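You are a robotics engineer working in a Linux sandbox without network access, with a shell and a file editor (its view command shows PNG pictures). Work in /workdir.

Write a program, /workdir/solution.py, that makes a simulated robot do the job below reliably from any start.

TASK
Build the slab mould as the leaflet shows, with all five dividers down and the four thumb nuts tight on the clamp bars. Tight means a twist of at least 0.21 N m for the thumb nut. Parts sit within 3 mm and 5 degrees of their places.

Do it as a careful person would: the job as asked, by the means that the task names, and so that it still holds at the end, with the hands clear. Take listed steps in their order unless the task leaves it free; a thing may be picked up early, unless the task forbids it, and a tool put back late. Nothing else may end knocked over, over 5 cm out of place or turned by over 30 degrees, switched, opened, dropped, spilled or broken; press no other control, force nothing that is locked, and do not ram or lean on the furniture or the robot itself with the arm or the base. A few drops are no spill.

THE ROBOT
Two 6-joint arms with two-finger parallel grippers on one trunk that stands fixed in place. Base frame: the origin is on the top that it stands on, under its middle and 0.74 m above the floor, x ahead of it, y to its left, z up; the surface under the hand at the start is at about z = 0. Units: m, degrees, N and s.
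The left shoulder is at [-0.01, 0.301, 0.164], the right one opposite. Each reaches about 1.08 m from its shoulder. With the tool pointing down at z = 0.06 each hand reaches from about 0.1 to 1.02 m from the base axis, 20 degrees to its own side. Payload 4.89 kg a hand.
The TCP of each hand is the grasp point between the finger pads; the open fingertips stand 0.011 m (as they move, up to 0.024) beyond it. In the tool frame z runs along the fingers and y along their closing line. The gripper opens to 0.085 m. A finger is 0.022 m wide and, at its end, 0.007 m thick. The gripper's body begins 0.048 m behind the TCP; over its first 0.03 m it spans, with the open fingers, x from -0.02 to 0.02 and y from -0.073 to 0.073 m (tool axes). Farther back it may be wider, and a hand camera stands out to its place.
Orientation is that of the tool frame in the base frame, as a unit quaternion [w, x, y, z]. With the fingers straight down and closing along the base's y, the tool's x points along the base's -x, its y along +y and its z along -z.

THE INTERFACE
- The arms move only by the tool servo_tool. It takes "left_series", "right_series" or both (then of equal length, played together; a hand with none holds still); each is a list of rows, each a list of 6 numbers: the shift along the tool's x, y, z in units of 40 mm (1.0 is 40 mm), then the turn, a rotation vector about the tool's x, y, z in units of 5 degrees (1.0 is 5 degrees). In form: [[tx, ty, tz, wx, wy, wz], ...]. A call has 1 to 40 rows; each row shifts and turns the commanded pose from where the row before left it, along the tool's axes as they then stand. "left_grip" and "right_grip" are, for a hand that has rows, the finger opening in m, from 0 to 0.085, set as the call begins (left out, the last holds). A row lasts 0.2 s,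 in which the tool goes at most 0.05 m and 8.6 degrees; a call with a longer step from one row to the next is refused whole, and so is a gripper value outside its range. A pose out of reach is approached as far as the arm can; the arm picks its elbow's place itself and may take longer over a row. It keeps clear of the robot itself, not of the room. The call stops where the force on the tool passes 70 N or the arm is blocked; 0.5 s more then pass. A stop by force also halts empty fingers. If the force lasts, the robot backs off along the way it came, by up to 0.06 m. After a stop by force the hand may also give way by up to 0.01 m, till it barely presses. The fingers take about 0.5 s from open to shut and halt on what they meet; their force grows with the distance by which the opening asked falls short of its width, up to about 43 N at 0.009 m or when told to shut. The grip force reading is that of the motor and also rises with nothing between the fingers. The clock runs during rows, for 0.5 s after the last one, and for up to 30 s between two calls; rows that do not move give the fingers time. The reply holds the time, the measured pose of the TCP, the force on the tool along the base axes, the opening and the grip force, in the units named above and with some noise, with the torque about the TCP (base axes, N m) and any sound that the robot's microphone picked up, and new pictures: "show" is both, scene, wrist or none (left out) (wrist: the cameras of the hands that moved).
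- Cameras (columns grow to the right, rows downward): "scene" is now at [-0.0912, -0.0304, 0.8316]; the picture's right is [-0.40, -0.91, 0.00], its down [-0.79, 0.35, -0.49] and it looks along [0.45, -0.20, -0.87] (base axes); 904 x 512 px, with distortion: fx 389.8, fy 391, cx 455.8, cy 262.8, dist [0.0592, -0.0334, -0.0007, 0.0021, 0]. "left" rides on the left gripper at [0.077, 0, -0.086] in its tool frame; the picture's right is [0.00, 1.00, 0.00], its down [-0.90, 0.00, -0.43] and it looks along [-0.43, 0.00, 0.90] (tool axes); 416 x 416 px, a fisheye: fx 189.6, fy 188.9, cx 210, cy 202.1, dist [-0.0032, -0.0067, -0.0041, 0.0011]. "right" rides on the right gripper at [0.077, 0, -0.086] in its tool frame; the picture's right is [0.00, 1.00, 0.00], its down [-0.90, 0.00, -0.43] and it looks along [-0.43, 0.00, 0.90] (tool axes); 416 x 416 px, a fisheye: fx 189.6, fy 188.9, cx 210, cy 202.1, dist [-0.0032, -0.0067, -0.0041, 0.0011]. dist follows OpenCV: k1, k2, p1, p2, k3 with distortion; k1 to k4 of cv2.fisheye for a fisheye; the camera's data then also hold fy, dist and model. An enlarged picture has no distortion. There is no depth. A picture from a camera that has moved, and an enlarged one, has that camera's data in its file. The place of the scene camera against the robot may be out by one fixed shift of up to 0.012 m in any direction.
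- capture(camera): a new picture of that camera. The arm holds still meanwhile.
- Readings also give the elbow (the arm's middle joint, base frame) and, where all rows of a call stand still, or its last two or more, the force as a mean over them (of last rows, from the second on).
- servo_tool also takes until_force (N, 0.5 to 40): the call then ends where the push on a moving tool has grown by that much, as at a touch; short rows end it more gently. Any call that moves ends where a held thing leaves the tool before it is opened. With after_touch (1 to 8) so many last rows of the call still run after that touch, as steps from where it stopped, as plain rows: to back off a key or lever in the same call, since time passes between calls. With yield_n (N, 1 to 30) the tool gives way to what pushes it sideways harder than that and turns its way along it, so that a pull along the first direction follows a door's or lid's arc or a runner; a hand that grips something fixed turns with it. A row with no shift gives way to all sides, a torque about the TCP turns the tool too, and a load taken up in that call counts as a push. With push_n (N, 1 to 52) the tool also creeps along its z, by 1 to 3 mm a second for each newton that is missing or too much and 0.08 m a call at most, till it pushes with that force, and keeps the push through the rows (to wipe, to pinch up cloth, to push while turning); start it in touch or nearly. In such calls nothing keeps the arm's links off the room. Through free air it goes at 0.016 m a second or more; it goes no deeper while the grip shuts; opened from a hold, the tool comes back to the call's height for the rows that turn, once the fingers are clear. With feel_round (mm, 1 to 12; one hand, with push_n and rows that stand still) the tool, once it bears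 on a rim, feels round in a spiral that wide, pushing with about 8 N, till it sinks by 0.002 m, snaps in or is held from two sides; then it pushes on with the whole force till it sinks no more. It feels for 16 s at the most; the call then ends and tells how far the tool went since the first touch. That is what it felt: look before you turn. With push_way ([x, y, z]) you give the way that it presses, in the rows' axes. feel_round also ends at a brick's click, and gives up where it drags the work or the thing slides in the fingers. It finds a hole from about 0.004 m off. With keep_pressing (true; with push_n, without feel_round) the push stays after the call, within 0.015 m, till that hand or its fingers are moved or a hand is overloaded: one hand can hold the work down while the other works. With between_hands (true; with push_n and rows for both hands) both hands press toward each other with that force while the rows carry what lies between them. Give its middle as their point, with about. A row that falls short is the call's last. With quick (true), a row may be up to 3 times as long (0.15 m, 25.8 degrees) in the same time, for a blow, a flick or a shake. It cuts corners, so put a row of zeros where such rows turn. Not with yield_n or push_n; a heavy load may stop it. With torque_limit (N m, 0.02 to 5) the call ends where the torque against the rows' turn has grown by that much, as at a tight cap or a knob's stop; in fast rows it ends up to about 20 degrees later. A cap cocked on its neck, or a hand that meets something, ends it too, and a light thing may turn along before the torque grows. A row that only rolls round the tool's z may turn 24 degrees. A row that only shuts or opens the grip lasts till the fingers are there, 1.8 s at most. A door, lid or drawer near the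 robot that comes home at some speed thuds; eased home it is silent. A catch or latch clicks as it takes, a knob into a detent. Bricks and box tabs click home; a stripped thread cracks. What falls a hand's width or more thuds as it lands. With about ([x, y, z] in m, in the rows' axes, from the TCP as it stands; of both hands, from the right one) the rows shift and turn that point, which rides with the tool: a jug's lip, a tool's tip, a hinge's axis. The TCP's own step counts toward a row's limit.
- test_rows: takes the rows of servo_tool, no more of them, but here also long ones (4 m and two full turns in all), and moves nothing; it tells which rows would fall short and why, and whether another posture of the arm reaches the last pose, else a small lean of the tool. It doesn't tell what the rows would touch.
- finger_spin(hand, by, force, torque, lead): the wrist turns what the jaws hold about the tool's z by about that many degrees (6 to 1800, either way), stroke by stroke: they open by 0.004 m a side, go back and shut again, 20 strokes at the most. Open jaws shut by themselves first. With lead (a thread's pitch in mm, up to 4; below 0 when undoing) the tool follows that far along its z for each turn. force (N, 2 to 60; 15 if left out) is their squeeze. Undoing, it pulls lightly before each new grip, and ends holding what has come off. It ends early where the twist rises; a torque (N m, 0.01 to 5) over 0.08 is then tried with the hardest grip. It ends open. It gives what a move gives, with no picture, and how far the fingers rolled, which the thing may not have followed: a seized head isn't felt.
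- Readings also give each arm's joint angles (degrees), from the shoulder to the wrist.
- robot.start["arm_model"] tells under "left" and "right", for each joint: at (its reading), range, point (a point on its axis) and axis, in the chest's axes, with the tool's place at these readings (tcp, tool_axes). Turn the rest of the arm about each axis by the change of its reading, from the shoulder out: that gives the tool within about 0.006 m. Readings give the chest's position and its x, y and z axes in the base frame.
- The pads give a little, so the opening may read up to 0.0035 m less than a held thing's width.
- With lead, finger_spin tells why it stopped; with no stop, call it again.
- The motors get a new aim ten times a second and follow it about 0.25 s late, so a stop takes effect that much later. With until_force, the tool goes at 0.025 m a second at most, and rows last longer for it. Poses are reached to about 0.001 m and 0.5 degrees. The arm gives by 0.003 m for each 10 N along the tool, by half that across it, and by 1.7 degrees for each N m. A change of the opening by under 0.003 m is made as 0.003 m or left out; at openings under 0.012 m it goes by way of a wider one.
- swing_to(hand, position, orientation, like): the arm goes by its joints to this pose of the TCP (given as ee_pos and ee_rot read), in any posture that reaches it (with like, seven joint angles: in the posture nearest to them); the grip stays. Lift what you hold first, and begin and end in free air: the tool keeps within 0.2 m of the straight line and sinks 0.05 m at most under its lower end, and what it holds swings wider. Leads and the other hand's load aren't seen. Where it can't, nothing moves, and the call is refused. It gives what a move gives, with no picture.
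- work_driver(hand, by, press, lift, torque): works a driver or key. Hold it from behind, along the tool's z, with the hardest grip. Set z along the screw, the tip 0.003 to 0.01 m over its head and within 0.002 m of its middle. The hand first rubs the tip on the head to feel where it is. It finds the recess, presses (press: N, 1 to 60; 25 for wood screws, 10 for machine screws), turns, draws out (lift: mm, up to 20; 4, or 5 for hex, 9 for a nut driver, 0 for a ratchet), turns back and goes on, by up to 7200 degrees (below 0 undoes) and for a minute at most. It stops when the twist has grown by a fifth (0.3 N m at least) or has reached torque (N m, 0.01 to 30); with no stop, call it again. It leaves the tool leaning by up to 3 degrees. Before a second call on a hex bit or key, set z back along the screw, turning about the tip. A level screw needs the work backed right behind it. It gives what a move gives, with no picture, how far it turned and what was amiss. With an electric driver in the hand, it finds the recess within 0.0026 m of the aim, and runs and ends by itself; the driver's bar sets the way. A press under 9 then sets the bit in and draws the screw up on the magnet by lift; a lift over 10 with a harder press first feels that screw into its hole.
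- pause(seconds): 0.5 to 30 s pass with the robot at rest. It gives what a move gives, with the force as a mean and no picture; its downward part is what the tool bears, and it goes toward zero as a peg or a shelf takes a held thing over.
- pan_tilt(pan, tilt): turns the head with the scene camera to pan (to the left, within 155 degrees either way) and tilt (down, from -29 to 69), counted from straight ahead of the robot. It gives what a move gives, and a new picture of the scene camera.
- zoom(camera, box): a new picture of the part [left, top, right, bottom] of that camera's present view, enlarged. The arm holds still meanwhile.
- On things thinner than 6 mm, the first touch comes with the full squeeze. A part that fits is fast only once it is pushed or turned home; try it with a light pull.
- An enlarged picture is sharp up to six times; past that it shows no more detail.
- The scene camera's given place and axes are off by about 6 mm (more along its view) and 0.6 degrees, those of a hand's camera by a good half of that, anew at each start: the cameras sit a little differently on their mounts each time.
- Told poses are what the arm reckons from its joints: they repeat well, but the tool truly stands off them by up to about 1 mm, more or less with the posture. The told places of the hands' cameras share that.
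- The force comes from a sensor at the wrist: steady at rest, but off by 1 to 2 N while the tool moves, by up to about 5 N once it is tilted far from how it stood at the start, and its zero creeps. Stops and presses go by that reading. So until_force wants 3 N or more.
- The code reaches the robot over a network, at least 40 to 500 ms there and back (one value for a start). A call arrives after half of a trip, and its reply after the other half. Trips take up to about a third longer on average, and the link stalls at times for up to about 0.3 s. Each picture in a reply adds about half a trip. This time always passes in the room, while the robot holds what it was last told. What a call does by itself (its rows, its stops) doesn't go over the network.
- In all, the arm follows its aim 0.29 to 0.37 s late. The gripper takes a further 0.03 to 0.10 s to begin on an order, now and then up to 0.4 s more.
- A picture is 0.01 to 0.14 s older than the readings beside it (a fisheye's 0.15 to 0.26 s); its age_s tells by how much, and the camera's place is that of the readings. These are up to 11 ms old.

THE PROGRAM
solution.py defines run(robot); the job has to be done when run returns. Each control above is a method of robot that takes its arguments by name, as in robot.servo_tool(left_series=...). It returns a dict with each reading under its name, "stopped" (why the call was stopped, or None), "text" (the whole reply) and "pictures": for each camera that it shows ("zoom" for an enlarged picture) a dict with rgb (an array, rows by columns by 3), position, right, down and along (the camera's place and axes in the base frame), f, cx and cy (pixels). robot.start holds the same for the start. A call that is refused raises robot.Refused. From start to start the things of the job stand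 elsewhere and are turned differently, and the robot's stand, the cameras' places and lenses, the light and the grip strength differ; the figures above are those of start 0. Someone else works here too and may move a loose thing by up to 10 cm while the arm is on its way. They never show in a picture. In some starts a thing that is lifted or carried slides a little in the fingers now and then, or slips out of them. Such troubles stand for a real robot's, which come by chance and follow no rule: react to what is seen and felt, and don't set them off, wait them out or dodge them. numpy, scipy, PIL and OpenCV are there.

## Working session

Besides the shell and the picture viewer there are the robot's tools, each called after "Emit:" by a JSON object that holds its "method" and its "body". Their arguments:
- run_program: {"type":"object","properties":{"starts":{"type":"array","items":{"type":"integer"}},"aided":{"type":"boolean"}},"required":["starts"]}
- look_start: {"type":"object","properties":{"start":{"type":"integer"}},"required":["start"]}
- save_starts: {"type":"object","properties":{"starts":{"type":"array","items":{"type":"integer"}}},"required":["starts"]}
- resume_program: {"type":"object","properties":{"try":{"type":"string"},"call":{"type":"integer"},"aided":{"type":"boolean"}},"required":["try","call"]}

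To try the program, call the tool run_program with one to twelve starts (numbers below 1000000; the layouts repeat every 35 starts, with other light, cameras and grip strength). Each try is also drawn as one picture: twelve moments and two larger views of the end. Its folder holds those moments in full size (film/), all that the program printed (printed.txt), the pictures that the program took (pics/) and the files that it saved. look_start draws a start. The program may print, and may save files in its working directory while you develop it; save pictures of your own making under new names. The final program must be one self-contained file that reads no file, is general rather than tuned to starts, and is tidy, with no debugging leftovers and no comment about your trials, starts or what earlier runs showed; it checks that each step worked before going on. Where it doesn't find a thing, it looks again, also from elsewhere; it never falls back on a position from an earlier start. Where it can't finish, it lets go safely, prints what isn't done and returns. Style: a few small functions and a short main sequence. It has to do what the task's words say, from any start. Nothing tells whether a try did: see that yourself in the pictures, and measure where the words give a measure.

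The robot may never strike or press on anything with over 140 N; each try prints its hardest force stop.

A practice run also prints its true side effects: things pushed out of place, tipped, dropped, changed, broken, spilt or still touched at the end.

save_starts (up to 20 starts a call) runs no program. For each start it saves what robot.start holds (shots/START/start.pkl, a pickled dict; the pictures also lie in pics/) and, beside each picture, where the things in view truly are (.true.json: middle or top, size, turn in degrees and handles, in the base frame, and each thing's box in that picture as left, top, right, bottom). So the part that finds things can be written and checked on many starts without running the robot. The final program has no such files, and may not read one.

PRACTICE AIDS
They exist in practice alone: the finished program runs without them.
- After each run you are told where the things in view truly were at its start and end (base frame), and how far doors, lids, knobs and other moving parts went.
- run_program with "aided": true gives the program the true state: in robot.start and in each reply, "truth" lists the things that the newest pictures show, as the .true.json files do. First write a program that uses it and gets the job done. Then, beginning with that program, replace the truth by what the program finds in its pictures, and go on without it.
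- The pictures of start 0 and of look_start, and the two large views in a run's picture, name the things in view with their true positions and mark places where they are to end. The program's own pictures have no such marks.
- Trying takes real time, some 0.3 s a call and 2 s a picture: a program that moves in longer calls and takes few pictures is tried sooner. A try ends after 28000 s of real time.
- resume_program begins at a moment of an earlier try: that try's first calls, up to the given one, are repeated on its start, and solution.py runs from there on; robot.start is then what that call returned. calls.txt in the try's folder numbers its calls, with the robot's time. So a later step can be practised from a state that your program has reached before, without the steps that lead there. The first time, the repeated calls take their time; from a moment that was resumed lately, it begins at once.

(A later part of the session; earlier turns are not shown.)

View /workdir/dev/m.jpg

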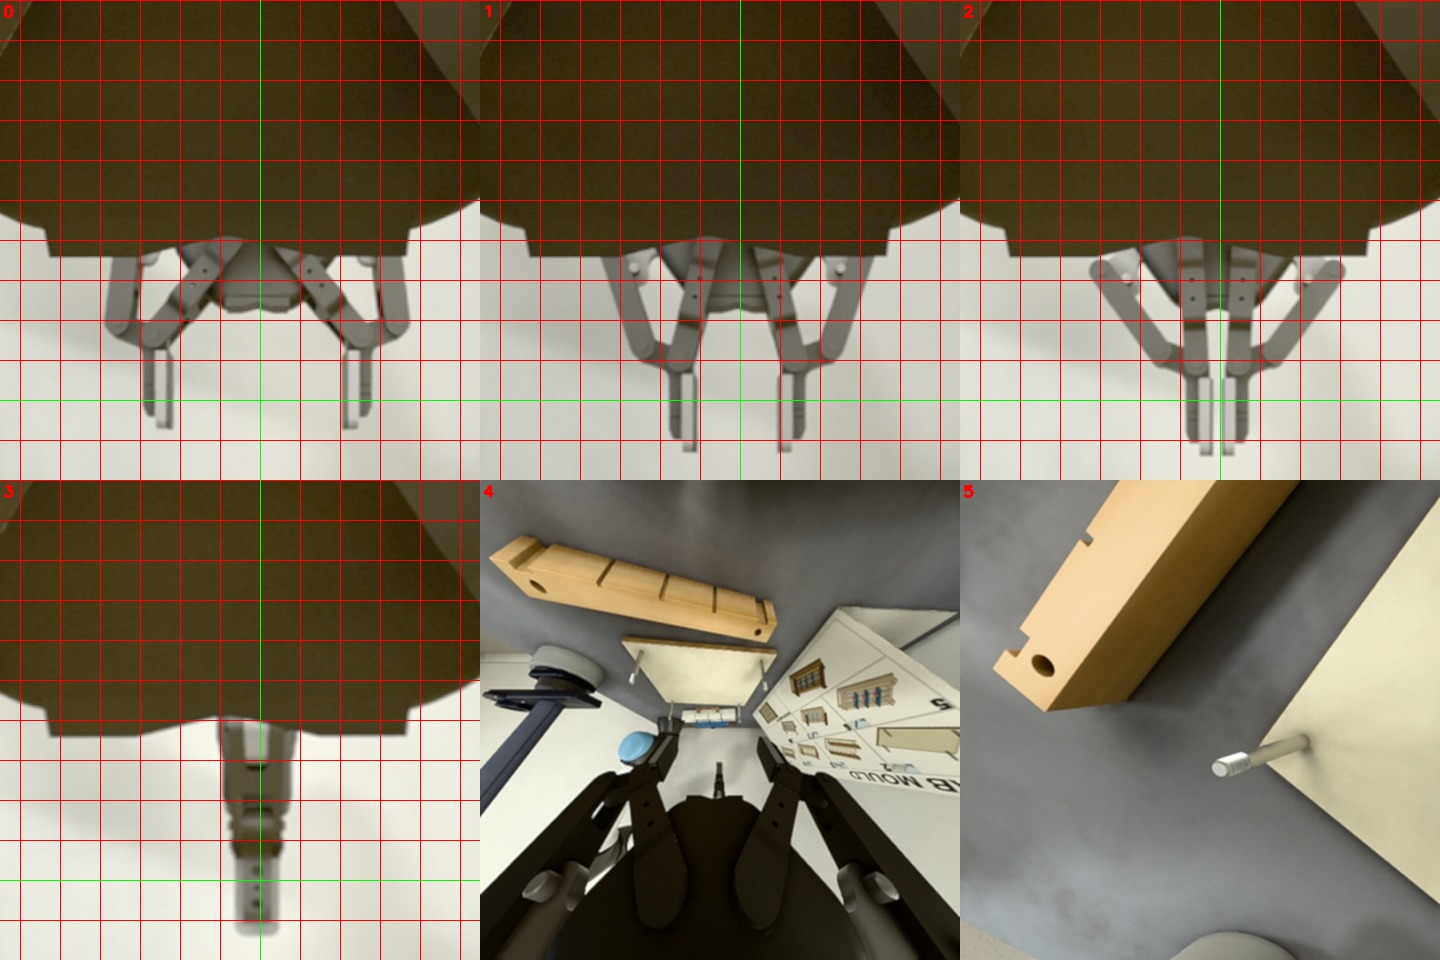

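```bash
cd /workdir; ls dev runs; cat dev/lib0.py; cat dev/kin.py; cat dev/v0.py; cat dev/layouts.py; cat dev/mont.py
```

```text
dev:
a1.py
a2.py
a3.py
a4.py
kin.py
layouts.png
layouts.py
lib0.py
m.jpg
m2.jpg
mont.py
v0.py

runs:
002_start1
004_start0
005_start0
006_start0
007_start0
008_start0
009_start1
010_start26
011_start16
011_start22
011_start25
011_start26
011_start3
011_start9
012_start26
013_start0
013_start14
013_start6
014_start22
import numpy as np, cv2, time, pickle, os
from scipy.spatial.transform import Rotation as Rot
def Rz(a): return Rot.from_euler('z',a,degrees=True).as_matrix()
DOWN=np.diag([-1.,1,-1])
def down(yaw,pitch=0): return Rz(yaw)@DOWN@Rot.from_euler('y',pitch,degrees=True).as_matrix()
LOG=[]
class Arm:
    def __init__(s,robot,side,st):
        s.robot,s.side,s.st=robot,side,st
    def note(s,r):
        if s.side+'_ee_pos' in r: s.st.update(r)
        return r
    @property
    def pos(s): return np.array(s.st[s.side+'_ee_pos'],float)
    @property
    def rot(s): return Rot.from_quat(s.st[s.side+'_ee_rot'],scalar_first=True).as_matrix()
    def rows(s,p,R,step=.04,turn=8):
        p0,R0=s.pos,s.rot
        w=Rot.from_matrix(R0.T@R).as_rotvec()
        n=int(max(1,np.ceil(np.linalg.norm(p-p0)/step),np.ceil(np.degrees(np.linalg.norm(w))/turn)))
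        out=[]
        for i in range(n):
            Ri=R0@Rot.from_rotvec(w*i/n).as_matrix()
            out.append([*map(float,Ri.T@(p-p0)/n/.04),*map(float,np.degrees(w)/n/5)])
        return out
    def servo(s,rows,grip=None,**k):
        a={s.side+'_series':rows}
        if grip is not None:a[s.side+'_grip']=grip
        return s.note(s.robot.servo_tool(**a,**k))
    def move(s,p,R=None,step=.04,**k):
        R=s.rot if R is None else R
        r=s.servo(s.rows(np.array(p,float),R,step),**k)
        print(s.side,'move',np.round(p,4),'err',np.round((s.pos-p)*1e3,1),np.round(Rot.from_matrix(s.rot@R.T).as_rotvec(degrees=True),2),r['stopped'],s.st[s.side+'_wrist_force'],s.st[s.side+'_moment'],s.st[s.side+'_gripper_width'],s.st['time_s'])
        return r
    def pic(s,box=None):
        r=s.robot.capture(camera=s.side) if box is None else s.robot.zoom(camera=s.side,box=[int(b) for b in box])
        p=list(r['pictures'].values())[0]
        LOG.append(dict(pic=p,side=s.side,pos=s.pos,rot=s.rot,truth=r.get('truth'),box=box,joints=s.st[s.side+'_joint angles']))
        return p
    def cam_at(s,c,yaw,pitch=25.5):
        R=down(yaw,pitch); return s.move(np.array(c)-R@[.077,0,-.086],R)
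    def zoom_at(s,P,half=35):
        q=s.rot.T@(np.array(P)-s.pos)-[.077,0,-.086]
        c=np.array([[0,1,0],[-.903,0,-.43],[-.43,0,.903]])@q
        th=np.arctan2(np.hypot(c[0],c[1]),c[2]);k=s.robot.start['pictures'][s.side]
        u=np.array([k['cx'],k['cy']])+k['f']*th*c[:2]/max(1e-9,np.hypot(c[0],c[1]))
        u=np.clip(u,half,416-half)
        return s.pic([u[0]-half,u[1]-half,u[0]+half,u[1]+half])
def arms(robot):
    st=dict(robot.start); return Arm(robot,'left',st),Arm(robot,'right',st)
def things(robot,name):
    T=robot.start['truth']
    if isinstance(T,dict): T=T['things']
    return [t for t in T if t['name']==name]
def at(t,x,y,z):
    p=np.array(t['centre'])+Rz(t['yaw'])@[x,y,0];p[2]=z;return p
import numpy as np
from scipy.spatial.transform import Rotation as Rot
J=[0,1,3,4,5,6]
def fk(m,q):
    R=np.eye(3);t=np.zeros(3);ax=[];pt=[]
    for k,j in enumerate(J):
        a=np.array(m['axis'][j]);a=a/np.linalg.norm(a);p=np.array(m['point'][j])
        ax.append(R@a);pt.append(R@p+t)
        Q=Rot.from_rotvec(a*np.radians(q[k]-m['at'][j])).as_matrix()
        t=t+R@(p-Q@p);R=R@Q
    P=R@m['tcp']+t
    Jac=np.array([np.r_[np.cross(a,P-p),a] for a,p in zip(ax,pt)]).T
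    return P+[0,0,.164],R@np.array(m['tool_axes']).T,Jac
def ik(m,q,P,R):
    q=np.array(q,float)
    for i in range(20):
        p,r,Jac=fk(m,q)
        q+=np.degrees(np.linalg.solve(Jac,np.r_[P-p,Rot.from_matrix(R@r.T).as_rotvec()]))
    return q
import numpy as np,cv2,pickle,glob
from scipy.spatial.transform import Rotation as Rot
def proj(p,X):
    c=(np.asarray(X)-p['position'])@np.array([p['right'],p['down'],p['along']]).T
    if p.get('model')=='fisheye':
        r=np.hypot(c[...,0],c[...,1])+1e-12;t=np.arctan2(r,c[...,2]);k=p['dist']
        s=t*(1+k[0]*t**2+k[1]*t**4+k[2]*t**6+k[3]*t**8)/r
        s=np.where(t<1.08,s,1e3)
    else:
        s=1/np.maximum(c[...,2],1e-6)
        if p.get('model')=='radial':
            r2=np.minimum((c[...,0]**2+c[...,1]**2)*s*s,2);s=s*(1+p['dist'][0]*r2+p['dist'][1]*r2*r2)
    return np.stack([p['f']*c[...,0]*s+p['cx'],p.get('fy',p['f'])*c[...,1]*s+p['cy']],-1)
def plane(p,o,u,v,nu,nv):
    X=np.asarray(o)+np.arange(nu)[None,:,None]*np.asarray(u)+np.arange(nv)[:,None,None]*np.asarray(v)
    m=proj(p,X).astype(np.float32)
    return cv2.remap(p['rgb'],m[...,0],m[...,1],cv2.INTER_LINEAR)
def back(p,uv,z):
    d=np.array([p['right'],p['down'],p['along']]).T@[(uv[0]-p['cx'])/p['f'],(uv[1]-p['cy'])/p['f'],1]
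    return p['position']+d*(z-p['position'][2])/d[2]
import json,glob,numpy as np,cv2,pickle
def truth(s):
    T={}
    for c in ['scene','left','right']:
        for t in json.load(open(f'/workdir/shots/{s}/pics/000_{c}.true.json'))['things']:
            T[(t['name'],tuple(t['centre']))]=t
    return list(T.values())
if __name__=='__main__':
    ims=[]
    for s in range(35):
        T=truth(s)
        from collections import Counter
        d=pickle.load(open(f'/workdir/shots/{s}/start.pkl','rb'))
        b=[t for t in T if 'base' in t['name']][0]
        print(s,len(T),b['centre'],b['yaw'],sorted(set((t['name'],tuple(t['size']),t['tilt']) for t in T)) if s==0 else len(set((t['name'],tuple(t['size']),t['tilt']) for t in T+truth(0))),d['left_ee_pos'],d['right_ee_pos'],d['head pan, tilt'],d['chest position'],d['pictures']['scene']['position'])
        im=np.full((240,360,3),255,np.uint8)
        P=lambda x,y:(int(120-y*250),int(225-x*250))
        for t in T:
            c=t['centre'];a=np.radians(t['yaw']);u=np.array([np.cos(a),np.sin(a)]);v=np.array([-u[1],u[0]])
            pts=[P(*(np.array(c[:2])+i*u*t['size'][0]/2+j*v*t['size'][1]/2)) for i,j in[(1,1),(1,-1),(-1,-1),(-1,1)]]
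            col={'sl':(0,0,0),'si':(0,128,255),'en':(0,200,0),'cl':(0,0,160),'lo':(128,128,128),'cr':(255,0,0),'th':(255,0,255)}.get(t['name'][:2],(0,255,255))
            cv2.polylines(im,[np.array(pts)],True,col,1)
        cv2.circle(im,P(.06,.42),18,(0,0,0));cv2.circle(im,P(.06,-.42),18,(0,0,0));cv2.circle(im,P(0,0),3,(0,0,0))
        cv2.putText(im,str(s),(5,20),0,.6,(0,0,0));cv2.rectangle(im,(0,0),(359,239),(200,200,200))
        ims.append(im)
    cv2.imwrite('/workdir/dev/layouts.png',np.vstack([np.hstack(ims[i*5:i*5+5]) for i in range(7)]))
import sys,pickle,cv2,numpy as np
def mont(ims,cols=4,size=416,out='/workdir/dev/m.jpg',labels=None):
    T=[]
    for i,im in enumerate(ims):
        s=size/max(im.shape[:2]); im=cv2.resize(im,None,fx=s,fy=s,interpolation=cv2.INTER_AREA if s<1 else cv2.INTER_CUBIC) if abs(s-1)>1e-6 else im.copy()
        if im.ndim==2: im=np.dstack([im]*3)
        c=np.zeros((size,size,3),np.uint8);c[:im.shape[0],:im.shape[1]]=im[:size,:size]
        cv2.putText(c,str(labels[i] if labels is not None else i),(3,16),0,.5,(255,0,0),2);T.append(c)
    while len(T)%cols:T.append(np.zeros_like(T[0]))
    cv2.imwrite(out,np.vstack([np.hstack(T[i:i+cols]) for i in range(0,len(T),cols)])[...,::-1],[cv2.IMWRITE_JPEG_QUALITY,92])
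if __name__=='__main__':
    import glob
    run=glob.glob(f'/workdir/runs/{sys.argv[1]}*')[0]
    idx=eval(sys.argv[2]); cols=int(sys.argv[3]) if len(sys.argv)>3 else 4; size=int(sys.argv[4]) if len(sys.argv)>4 else 416
    idx=[i for i in idx if glob.glob(f'{run}/pics/{i:03d}_*.png')]
    mont([cv2.imread(glob.glob(f'{run}/pics/{i:03d}_*.png')[0])[...,::-1] for i in idx],cols,size,labels=list(idx))
```

View /workdir/start0/pics/000_scene.png

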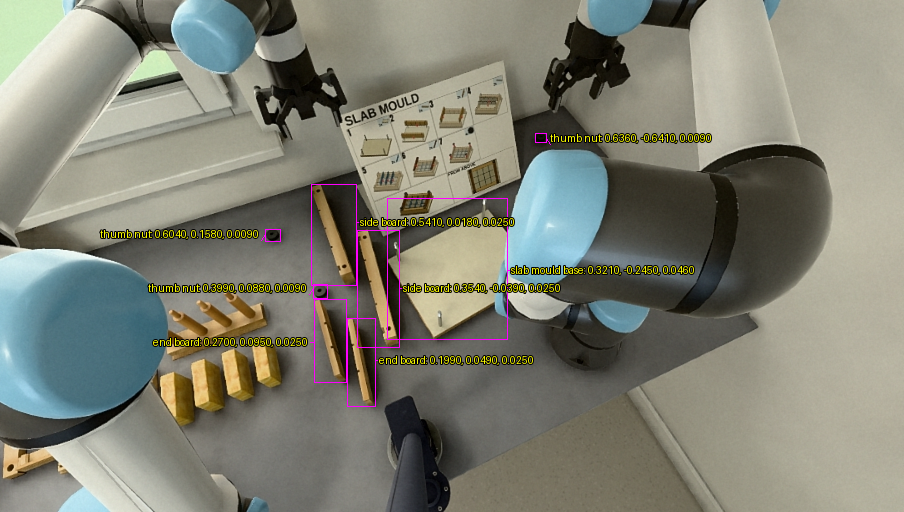

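View /workdir/dev/layouts.png

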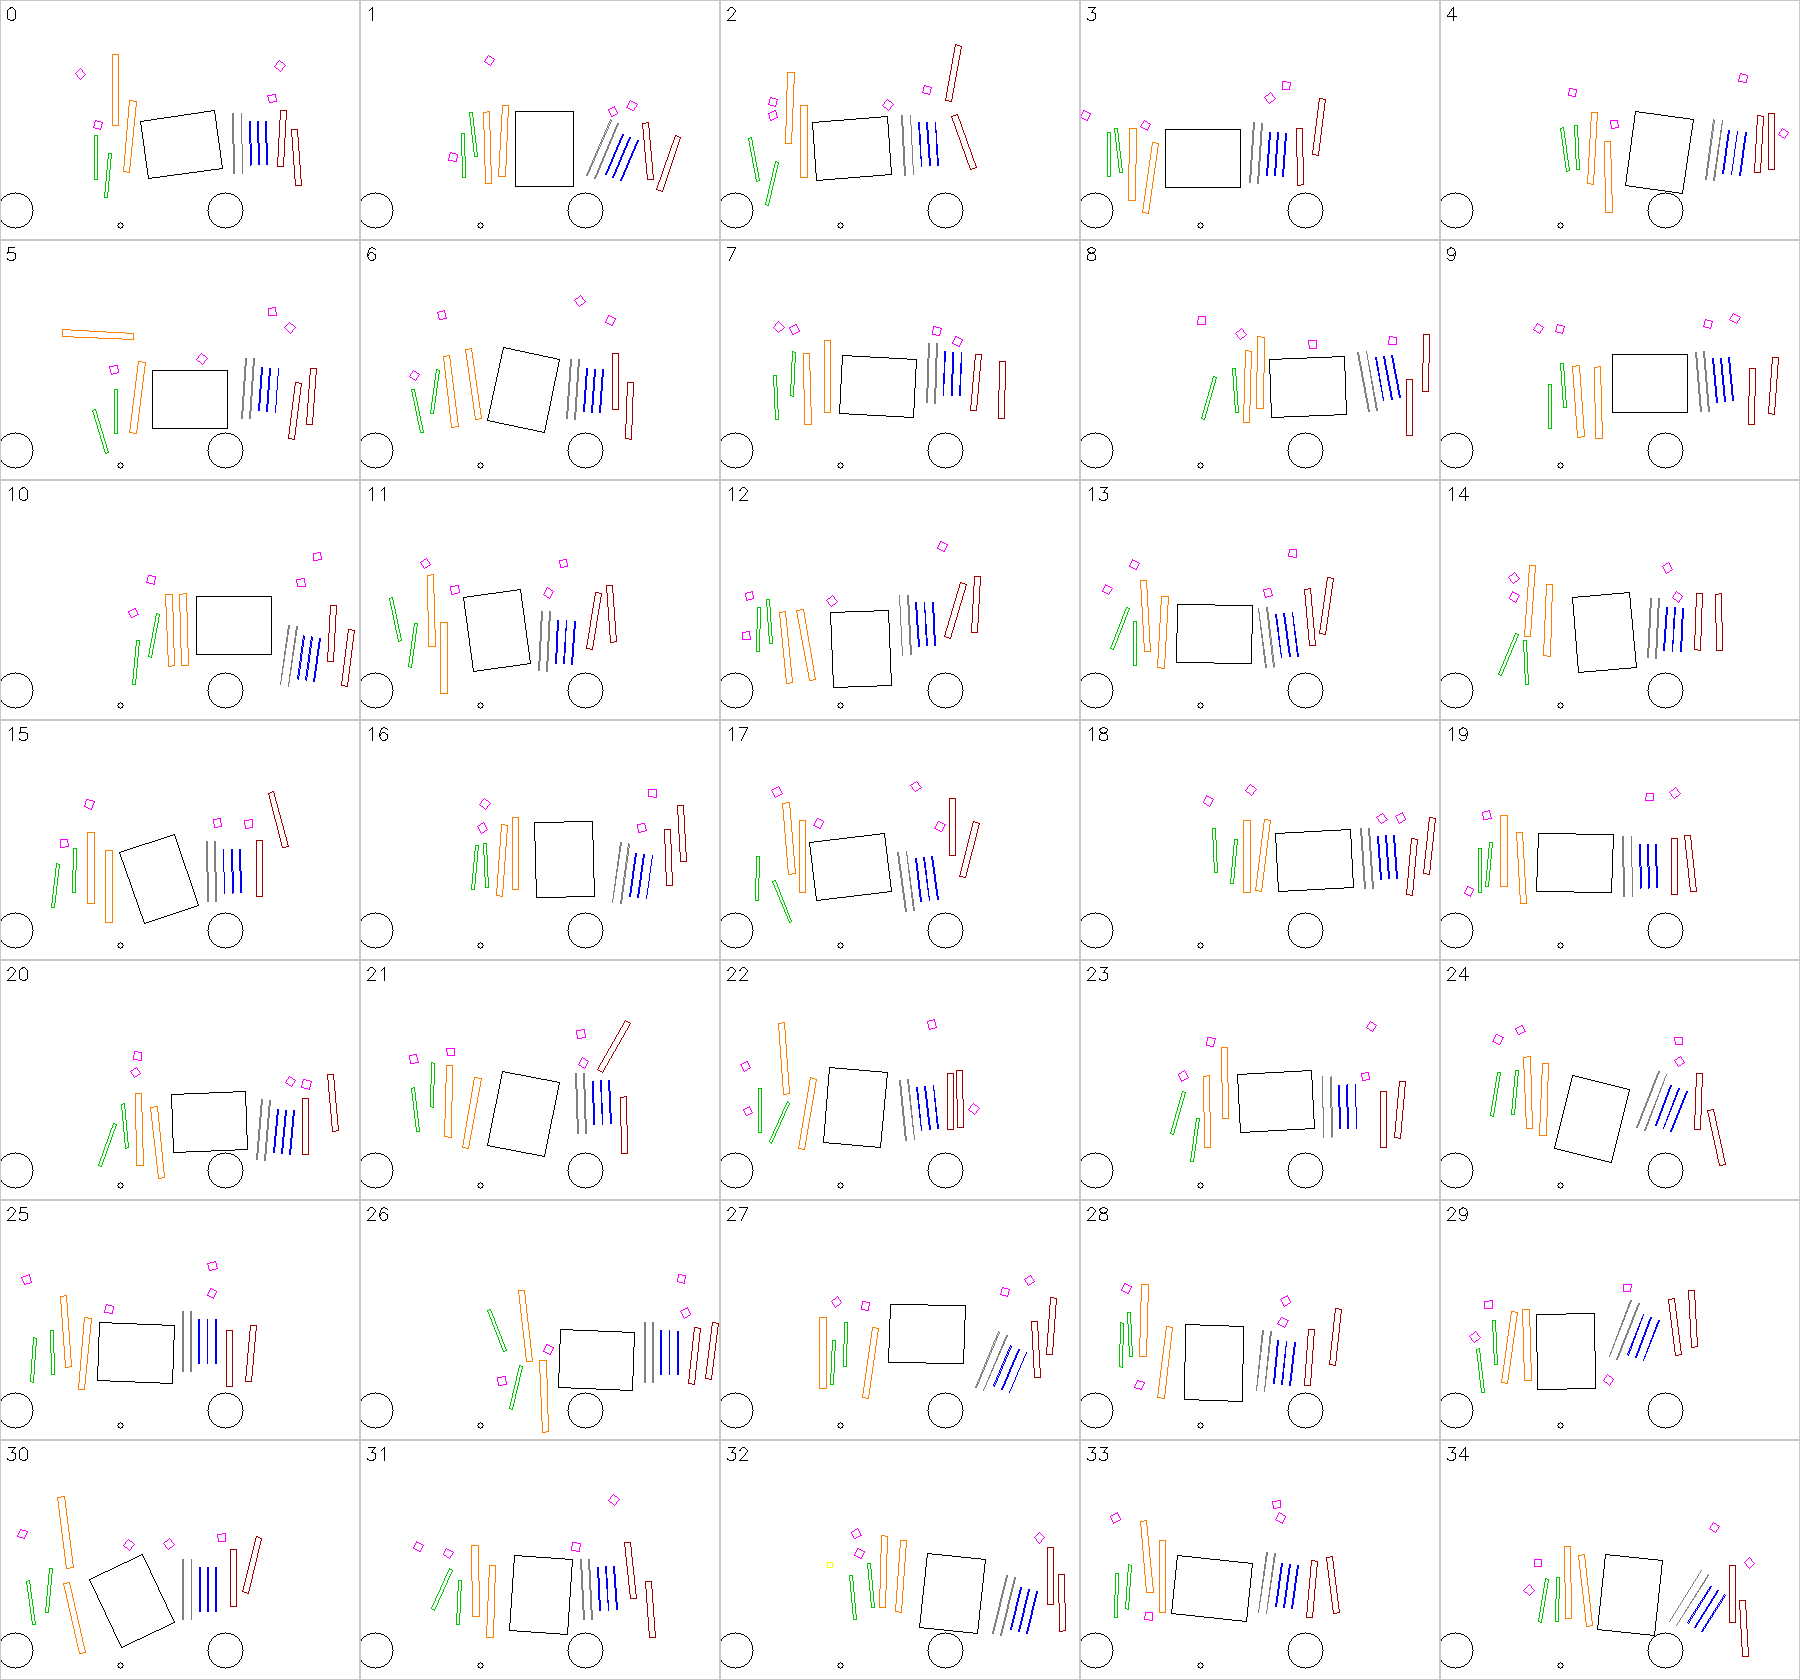

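```bash
cd /workdir; cat solution.py | tail -50; python3 -c "
import pickle,numpy as np
L,S=pickle.load(open('runs/014_start22/log.pkl','rb'))
for i,l in enumerate(L): print(i,l['side'],l['pos'],round(np.degrees(np.arctan2(-l['rot'][1,0],-l['rot'][0,0]))),l['box'])
print({k:(v if k!='rgb' else v.shape) for k,v in L[0]['pic'].items()})
print({k:(v if k!='rgb' else v.shape) for k,v in L[1]['pic'].items()})
print(S.keys())
"; python3 dev/mont.py 014 "range(0,20)" 5 380
```

```text
    def pic(s,box=None):
        r=s.robot.capture(camera=s.side) if box is None else s.robot.zoom(camera=s.side,box=[int(b) for b in box])
        p=list(r['pictures'].values())[0]
        LOG.append(dict(pic=p,side=s.side,pos=s.pos,rot=s.rot,truth=r.get('truth'),box=box,joints=s.st[s.side+'_joint angles']))
        return p
    def cam_at(s,c,yaw,pitch=25.5):
        R=down(yaw,pitch); return s.move(np.array(c)-R@[.077,0,-.086],R)
    def zoom_at(s,P,half=35):
        q=s.rot.T@(np.array(P)-s.pos)-[.077,0,-.086]
        c=np.array([[0,1,0],[-.903,0,-.43],[-.43,0,.903]])@q
        th=np.arctan2(np.hypot(c[0],c[1]),c[2]);k=s.robot.start['pictures'][s.side]
        u=np.array([k['cx'],k['cy']])+k['f']*th*c[:2]/max(1e-9,np.hypot(c[0],c[1]))
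        u=np.clip(u,half,416-half)
        return s.pic([u[0]-half,u[1]-half,u[0]+half,u[1]+half])
def arms(robot):
    st=dict(robot.start); return Arm(robot,'left',st),Arm(robot,'right',st)
def things(robot,name):
    T=robot.start['truth']
    if isinstance(T,dict): T=T['things']
    return [t for t in T if t['name']==name]
def at(t,x,y,z):
    p=np.array(t['centre'])+Rz(t['yaw'])@[x,y,0];p[2]=z;return p
import sys
def run(robot):
    sys.stdout=open('o.txt','w',buffering=1)
    L,R=arms(robot)
    b=things(robot,'slab mould base')[0]
    def views(A,yaws):
        for i,y in enumerate(yaws):
            z=(.24,.16)[i%2]
            A.move(at(b,0,0,z)+Rz(y)@[.04,0,0],down(y));A.servo([[0]*6])
            A.pic()
            for x,yy in((1,1),(1,-1),(-1,1),(-1,-1)):
                P=at(b,x*.14,yy*.106,.03)
                if (Rz(-y)@(P-A.pos))[0]<.05: A.zoom_at(P,50)
            A.pic([70,20,350,260])
    R.move([.35,-.45,.35],down(0))
    views(L,(-140,-70,0,70,130))
    L.move([.35,.2,.3],down(0));L.move([.3,.45,.3],down(0))
    views(R,(-130,-70,0,70,140))
    R.move([.35,-.2,.25],down(0))
    L.move([.35,.1,.21],down(-90,-45))
    R.move([.35,-.2,.25],down(90))
    for g in(.085,.04,.003):
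        R.servo([[0]*6],grip=g);L.zoom_at([.35,-.2,.3],60)
    R.move([.35,-.2,.25],down(0));L.zoom_at([.33,-.2,.32],70);L.zoom_at([.3,-.25,.42],130)
    R.move([.5,-.45,.2],down(90));R.move([.5,-.55,.2],down(-90+180,0)@Rot.from_euler('y',35,degrees=True).as_matrix())
    R.move([.5,-.66,.2],step=.003,until_force=4)
    R.move([.5,-.5,.2])
    pickle.dump((LOG,robot.start),open('log.pkl','wb'))
0 left [ 0.2793 -0.0868  0.2395] -140 None
1 left [ 0.2793 -0.0868  0.2395] -140 [np.float64(175.7610041070352), np.float64(0.0), np.float64(275.7610041070352), np.float64(100.0)]
2 left [ 0.2793 -0.0868  0.2395] -140 [np.float64(262.7646404180907), np.float64(84.0366112226518), np.float64(362.7646404180907), np.float64(184.0366112226518)]
3 left [ 0.2793 -0.0868  0.2395] -140 [np.float64(59.52625101503298), np.float64(110.90446290417589), np.float64(159.52625101503298), np.float64(210.9044629041759)]
4 left [ 0.2793 -0.0868  0.2395] -140 [70, 20, 350, 260]
5 left [ 0.3229 -0.0983  0.1602] -70 None
6 left [ 0.3229 -0.0983  0.1602] -70 [np.float64(291.3184070053651), np.float64(82.3806589460626), np.float64(391.3184070053651), np.float64(182.3806589460626)]
7 left [ 0.3229 -0.0983  0.1602] -70 [np.float64(90.34949922365234), np.float64(0.0), np.float64(190.34949922365234), np.float64(100.0)]
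8 left [ 0.3229 -0.0983  0.1602] -70 [np.float64(38.57992471706032), np.float64(134.36357504828132), np.float64(138.57992471706032), np.float64(234.36357504828132)]
9 left [ 0.3229 -0.0983  0.1602] -70 [70, 20, 350, 260]
10 left [ 0.3504 -0.0615  0.2406] 0 None
11 left [ 0.3504 -0.0615  0.2406] 0 [np.float64(235.91069655220565), np.float64(16.40616643282638), np.float64(335.91069655220565), np.float64(116.40616643282638)]
12 left [ 0.3504 -0.0615  0.2406] 0 [np.float64(100.03535923499169), np.float64(3.5618119566209145), np.float64(200.0353592349917), np.float64(103.56181195662091)]
13 left [ 0.3504 -0.0615  0.2406] 0 [70, 20, 350, 260]
14 left [ 0.3236 -0.0235  0.1598] 70 None
15 left [ 0.3236 -0.0235  0.1598] 70 [np.float64(31.735200439495827), np.float64(59.633170408151855), np.float64(131.73520043949583), np.float64(159.63317040815184)]
16 left [ 0.3236 -0.0235  0.1598] 70 [np.float64(273.2680860332288), np.float64(151.85759709230524), np.float64(373.2680860332288), np.float64(251.85759709230524)]
17 left [ 0.3236 -0.0235  0.1598] 70 [np.float64(250.19819948443183), np.float64(0.0), np.float64(350.1981994844318), np.float64(100.0)]
18 left [ 0.3236 -0.0235  0.1598] 70 [70, 20, 350, 260]
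19 left [ 0.2864 -0.0293  0.2367] 128 None
20 left [ 0.2864 -0.0293  0.2367] 128 [np.float64(56.399253819487285), np.float64(88.63343541763328), np.float64(156.39925381948728), np.float64(188.63343541763328)]
21 left [ 0.2864 -0.0293  0.2367] 128 [np.float64(139.77396487741555), np.float64(0.0), np.float64(239.77396487741555), np.float64(100.0)]
22 left [ 0.2864 -0.0293  0.2367] 128 [np.float64(261.9197035045943), np.float64(108.03770263570365), np.float64(361.9197035045943), np.float64(208.03770263570365)]
23 left [ 0.2864 -0.0293  0.2367] 128 [70, 20, 350, 260]
24 right [ 0.2838 -0.0911  0.2397] -130 None
25 right [ 0.2838 -0.0911  0.2397] -130 [np.float64(196.25846087173022), np.float64(0.0), np.float64(296.2584608717302), np.float64(100.0)]
26 right [ 0.2838 -0.0911  0.2397] -130 [np.float64(262.5409788194269), np.float64(101.03406379609044), np.float64(362.5409788194269), np.float64(201.03406379609044)]
27 right [ 0.2838 -0.0911  0.2397] -130 [np.float64(57.51372222367901), np.float64(93.3423708415583), np.float64(157.513722223679), np.float64(193.3423708415583)]
28 right [ 0.2838 -0.0911  0.2397] -130 [70, 20, 350, 260]
29 right [ 0.3239 -0.0991  0.1594] -70 None
30 right [ 0.3239 -0.0991  0.1594] -70 [np.float64(290.5841174715034), np.float64(79.72486081548337), np.float64(390.5841174715034), np.float64(179.72486081548337)]
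31 right [ 0.3239 -0.0991  0.1594] -70 [np.float64(87.37329854089899), np.float64(0.0), np.float64(187.373298540899), np.float64(100.0)]
32 right [ 0.3239 -0.0991  0.1594] -70 [np.float64(36.57574857533302), np.float64(133.75196305537258), np.float64(136.57574857533302), np.float64(233.75196305537258)]
33 right [ 0.3239 -0.0991  0.1594] -70 [70, 20, 350, 260]
34 right [ 0.3504 -0.0618  0.2396] 0 None
35 right [ 0.3504 -0.0618  0.2396] 0 [np.float64(236.1897857335802), np.float64(17.476225653717563), np.float64(336.1897857335802), np.float64(117.47622565371756)]
36 right [ 0.3504 -0.0618  0.2396] 0 [np.float64(100.4008595171141), np.float64(3.9843119050443647), np.float64(200.4008595171141), np.float64(103.98431190504436)]
37 right [ 0.3504 -0.0618  0.2396] 0 [70, 20, 350, 260]
38 right [ 0.3233 -0.0228  0.1606] 70 None
39 right [ 0.3233 -0.0228  0.1606] 70 [np.float64(31.562473037776527), np.float64(58.180449675789916), np.float64(131.56247303777653), np.float64(158.18044967578993)]
40 right [ 0.3233 -0.0228  0.1606] 70 [np.float64(272.5749508139007), np.float64(151.1763325683266), np.float64(372.5749508139007), np.float64(251.1763325683266)]
41 right [ 0.3233 -0.0228  0.1606] 70 [np.float64(250.30119243399764), np.float64(0.0), np.float64(350.30119243399764), np.float64(100.0)]
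42 right [ 0.3233 -0.0228  0.1606] 70 [70, 20, 350, 260]
43 right [ 0.2796 -0.0345  0.2396] 140 None
44 right [ 0.2796 -0.0345  0.2396] 140 [np.float64(59.31901144496459), np.float64(66.2888406314135), np.float64(159.3190114449646), np.float64(166.2888406314135)]
45 right [ 0.2796 -0.0345  0.2396] 140 [np.float64(164.87643597076436), np.float64(0.0), np.float64(264.87643597076436), np.float64(100.0)]
46 right [ 0.2796 -0.0345  0.2396] 140 [np.float64(254.55250831393585), np.float64(127.29835321815196), np.float64(354.55250831393585), np.float64(227.29835321815196)]
47 right [ 0.2796 -0.0345  0.2396] 140 [70, 20, 350, 260]
48 left [0.3496 0.1001 0.21  ] -90 [np.float64(150.3740854115577), np.float64(244.49165044225128), np.float64(270.3740854115577), np.float64(364.4916504422513)]
49 left [0.3496 0.1001 0.21  ] -90 [np.float64(150.3740854115577), np.float64(244.49165044225128), np.float64(270.3740854115577), np.float64(364.4916504422513)]
50 left [0.3496 0.1001 0.21  ] -90 [np.float64(150.3740854115577), np.float64(244.49165044225128), np.float64(270.3740854115577), np.float64(364.4916504422513)]
51 left [0.3496 0.1001 0.21  ] -90 [np.float64(131.01291226662087), np.float64(243.11554964461448), np.float64(271.0129122666209), np.float64(383.1155496446145)]
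52 left [0.3496 0.1001 0.21  ] -90 [np.float64(59.95018769947609), np.float64(156.0), np.float64(319.9501876994761), np.float64(416.0)]
{'position': array([ 0.3394, -0.0367,  0.3258]), 'right': array([ 0.6434, -0.7655,  0.0016]), 'down': array([-0.6918, -0.5807,  0.4292]), 'along': array([-0.3276, -0.2773, -0.9032]), 'f': 189.6, 'cx': 210.0, 'cy': 202.1, 'fy': 188.9, 'dist': array([-0.0032, -0.0067, -0.0041,  0.0011]), 'model': 'fisheye', 'age_s': 0.174, 'rgb': (416, 416, 3)}
{'position': array([ 0.3394, -0.0367,  0.3258]), 'right': array([ 0.6435, -0.7654,  0.0016]), 'down': array([-0.6918, -0.5807,  0.4292]), 'along': array([-0.3276, -0.2773, -0.9032]), 'f': 167.4, 'cx': 56.7, 'cy': 358.9, 'age_s': 0.185, 'rgb': (416, 416, 3)}
dict_keys(['stopped', 'text', 'time_s', 'left_ee_pos', 'left_ee_rot', 'left_wrist_force', 'left_moment', 'left_gripper_width', 'left_finger_force', 'left_joint angles', 'left_elbow', 'right_ee_pos', 'right_ee_rot', 'right_wrist_force', 'right_moment', 'right_gripper_width', 'right_finger_force', 'right_joint angles', 'right_elbow', 'chest position', 'chest axes', 'head pan, tilt', 'truth', 'pictures', 'arm_model'])
```

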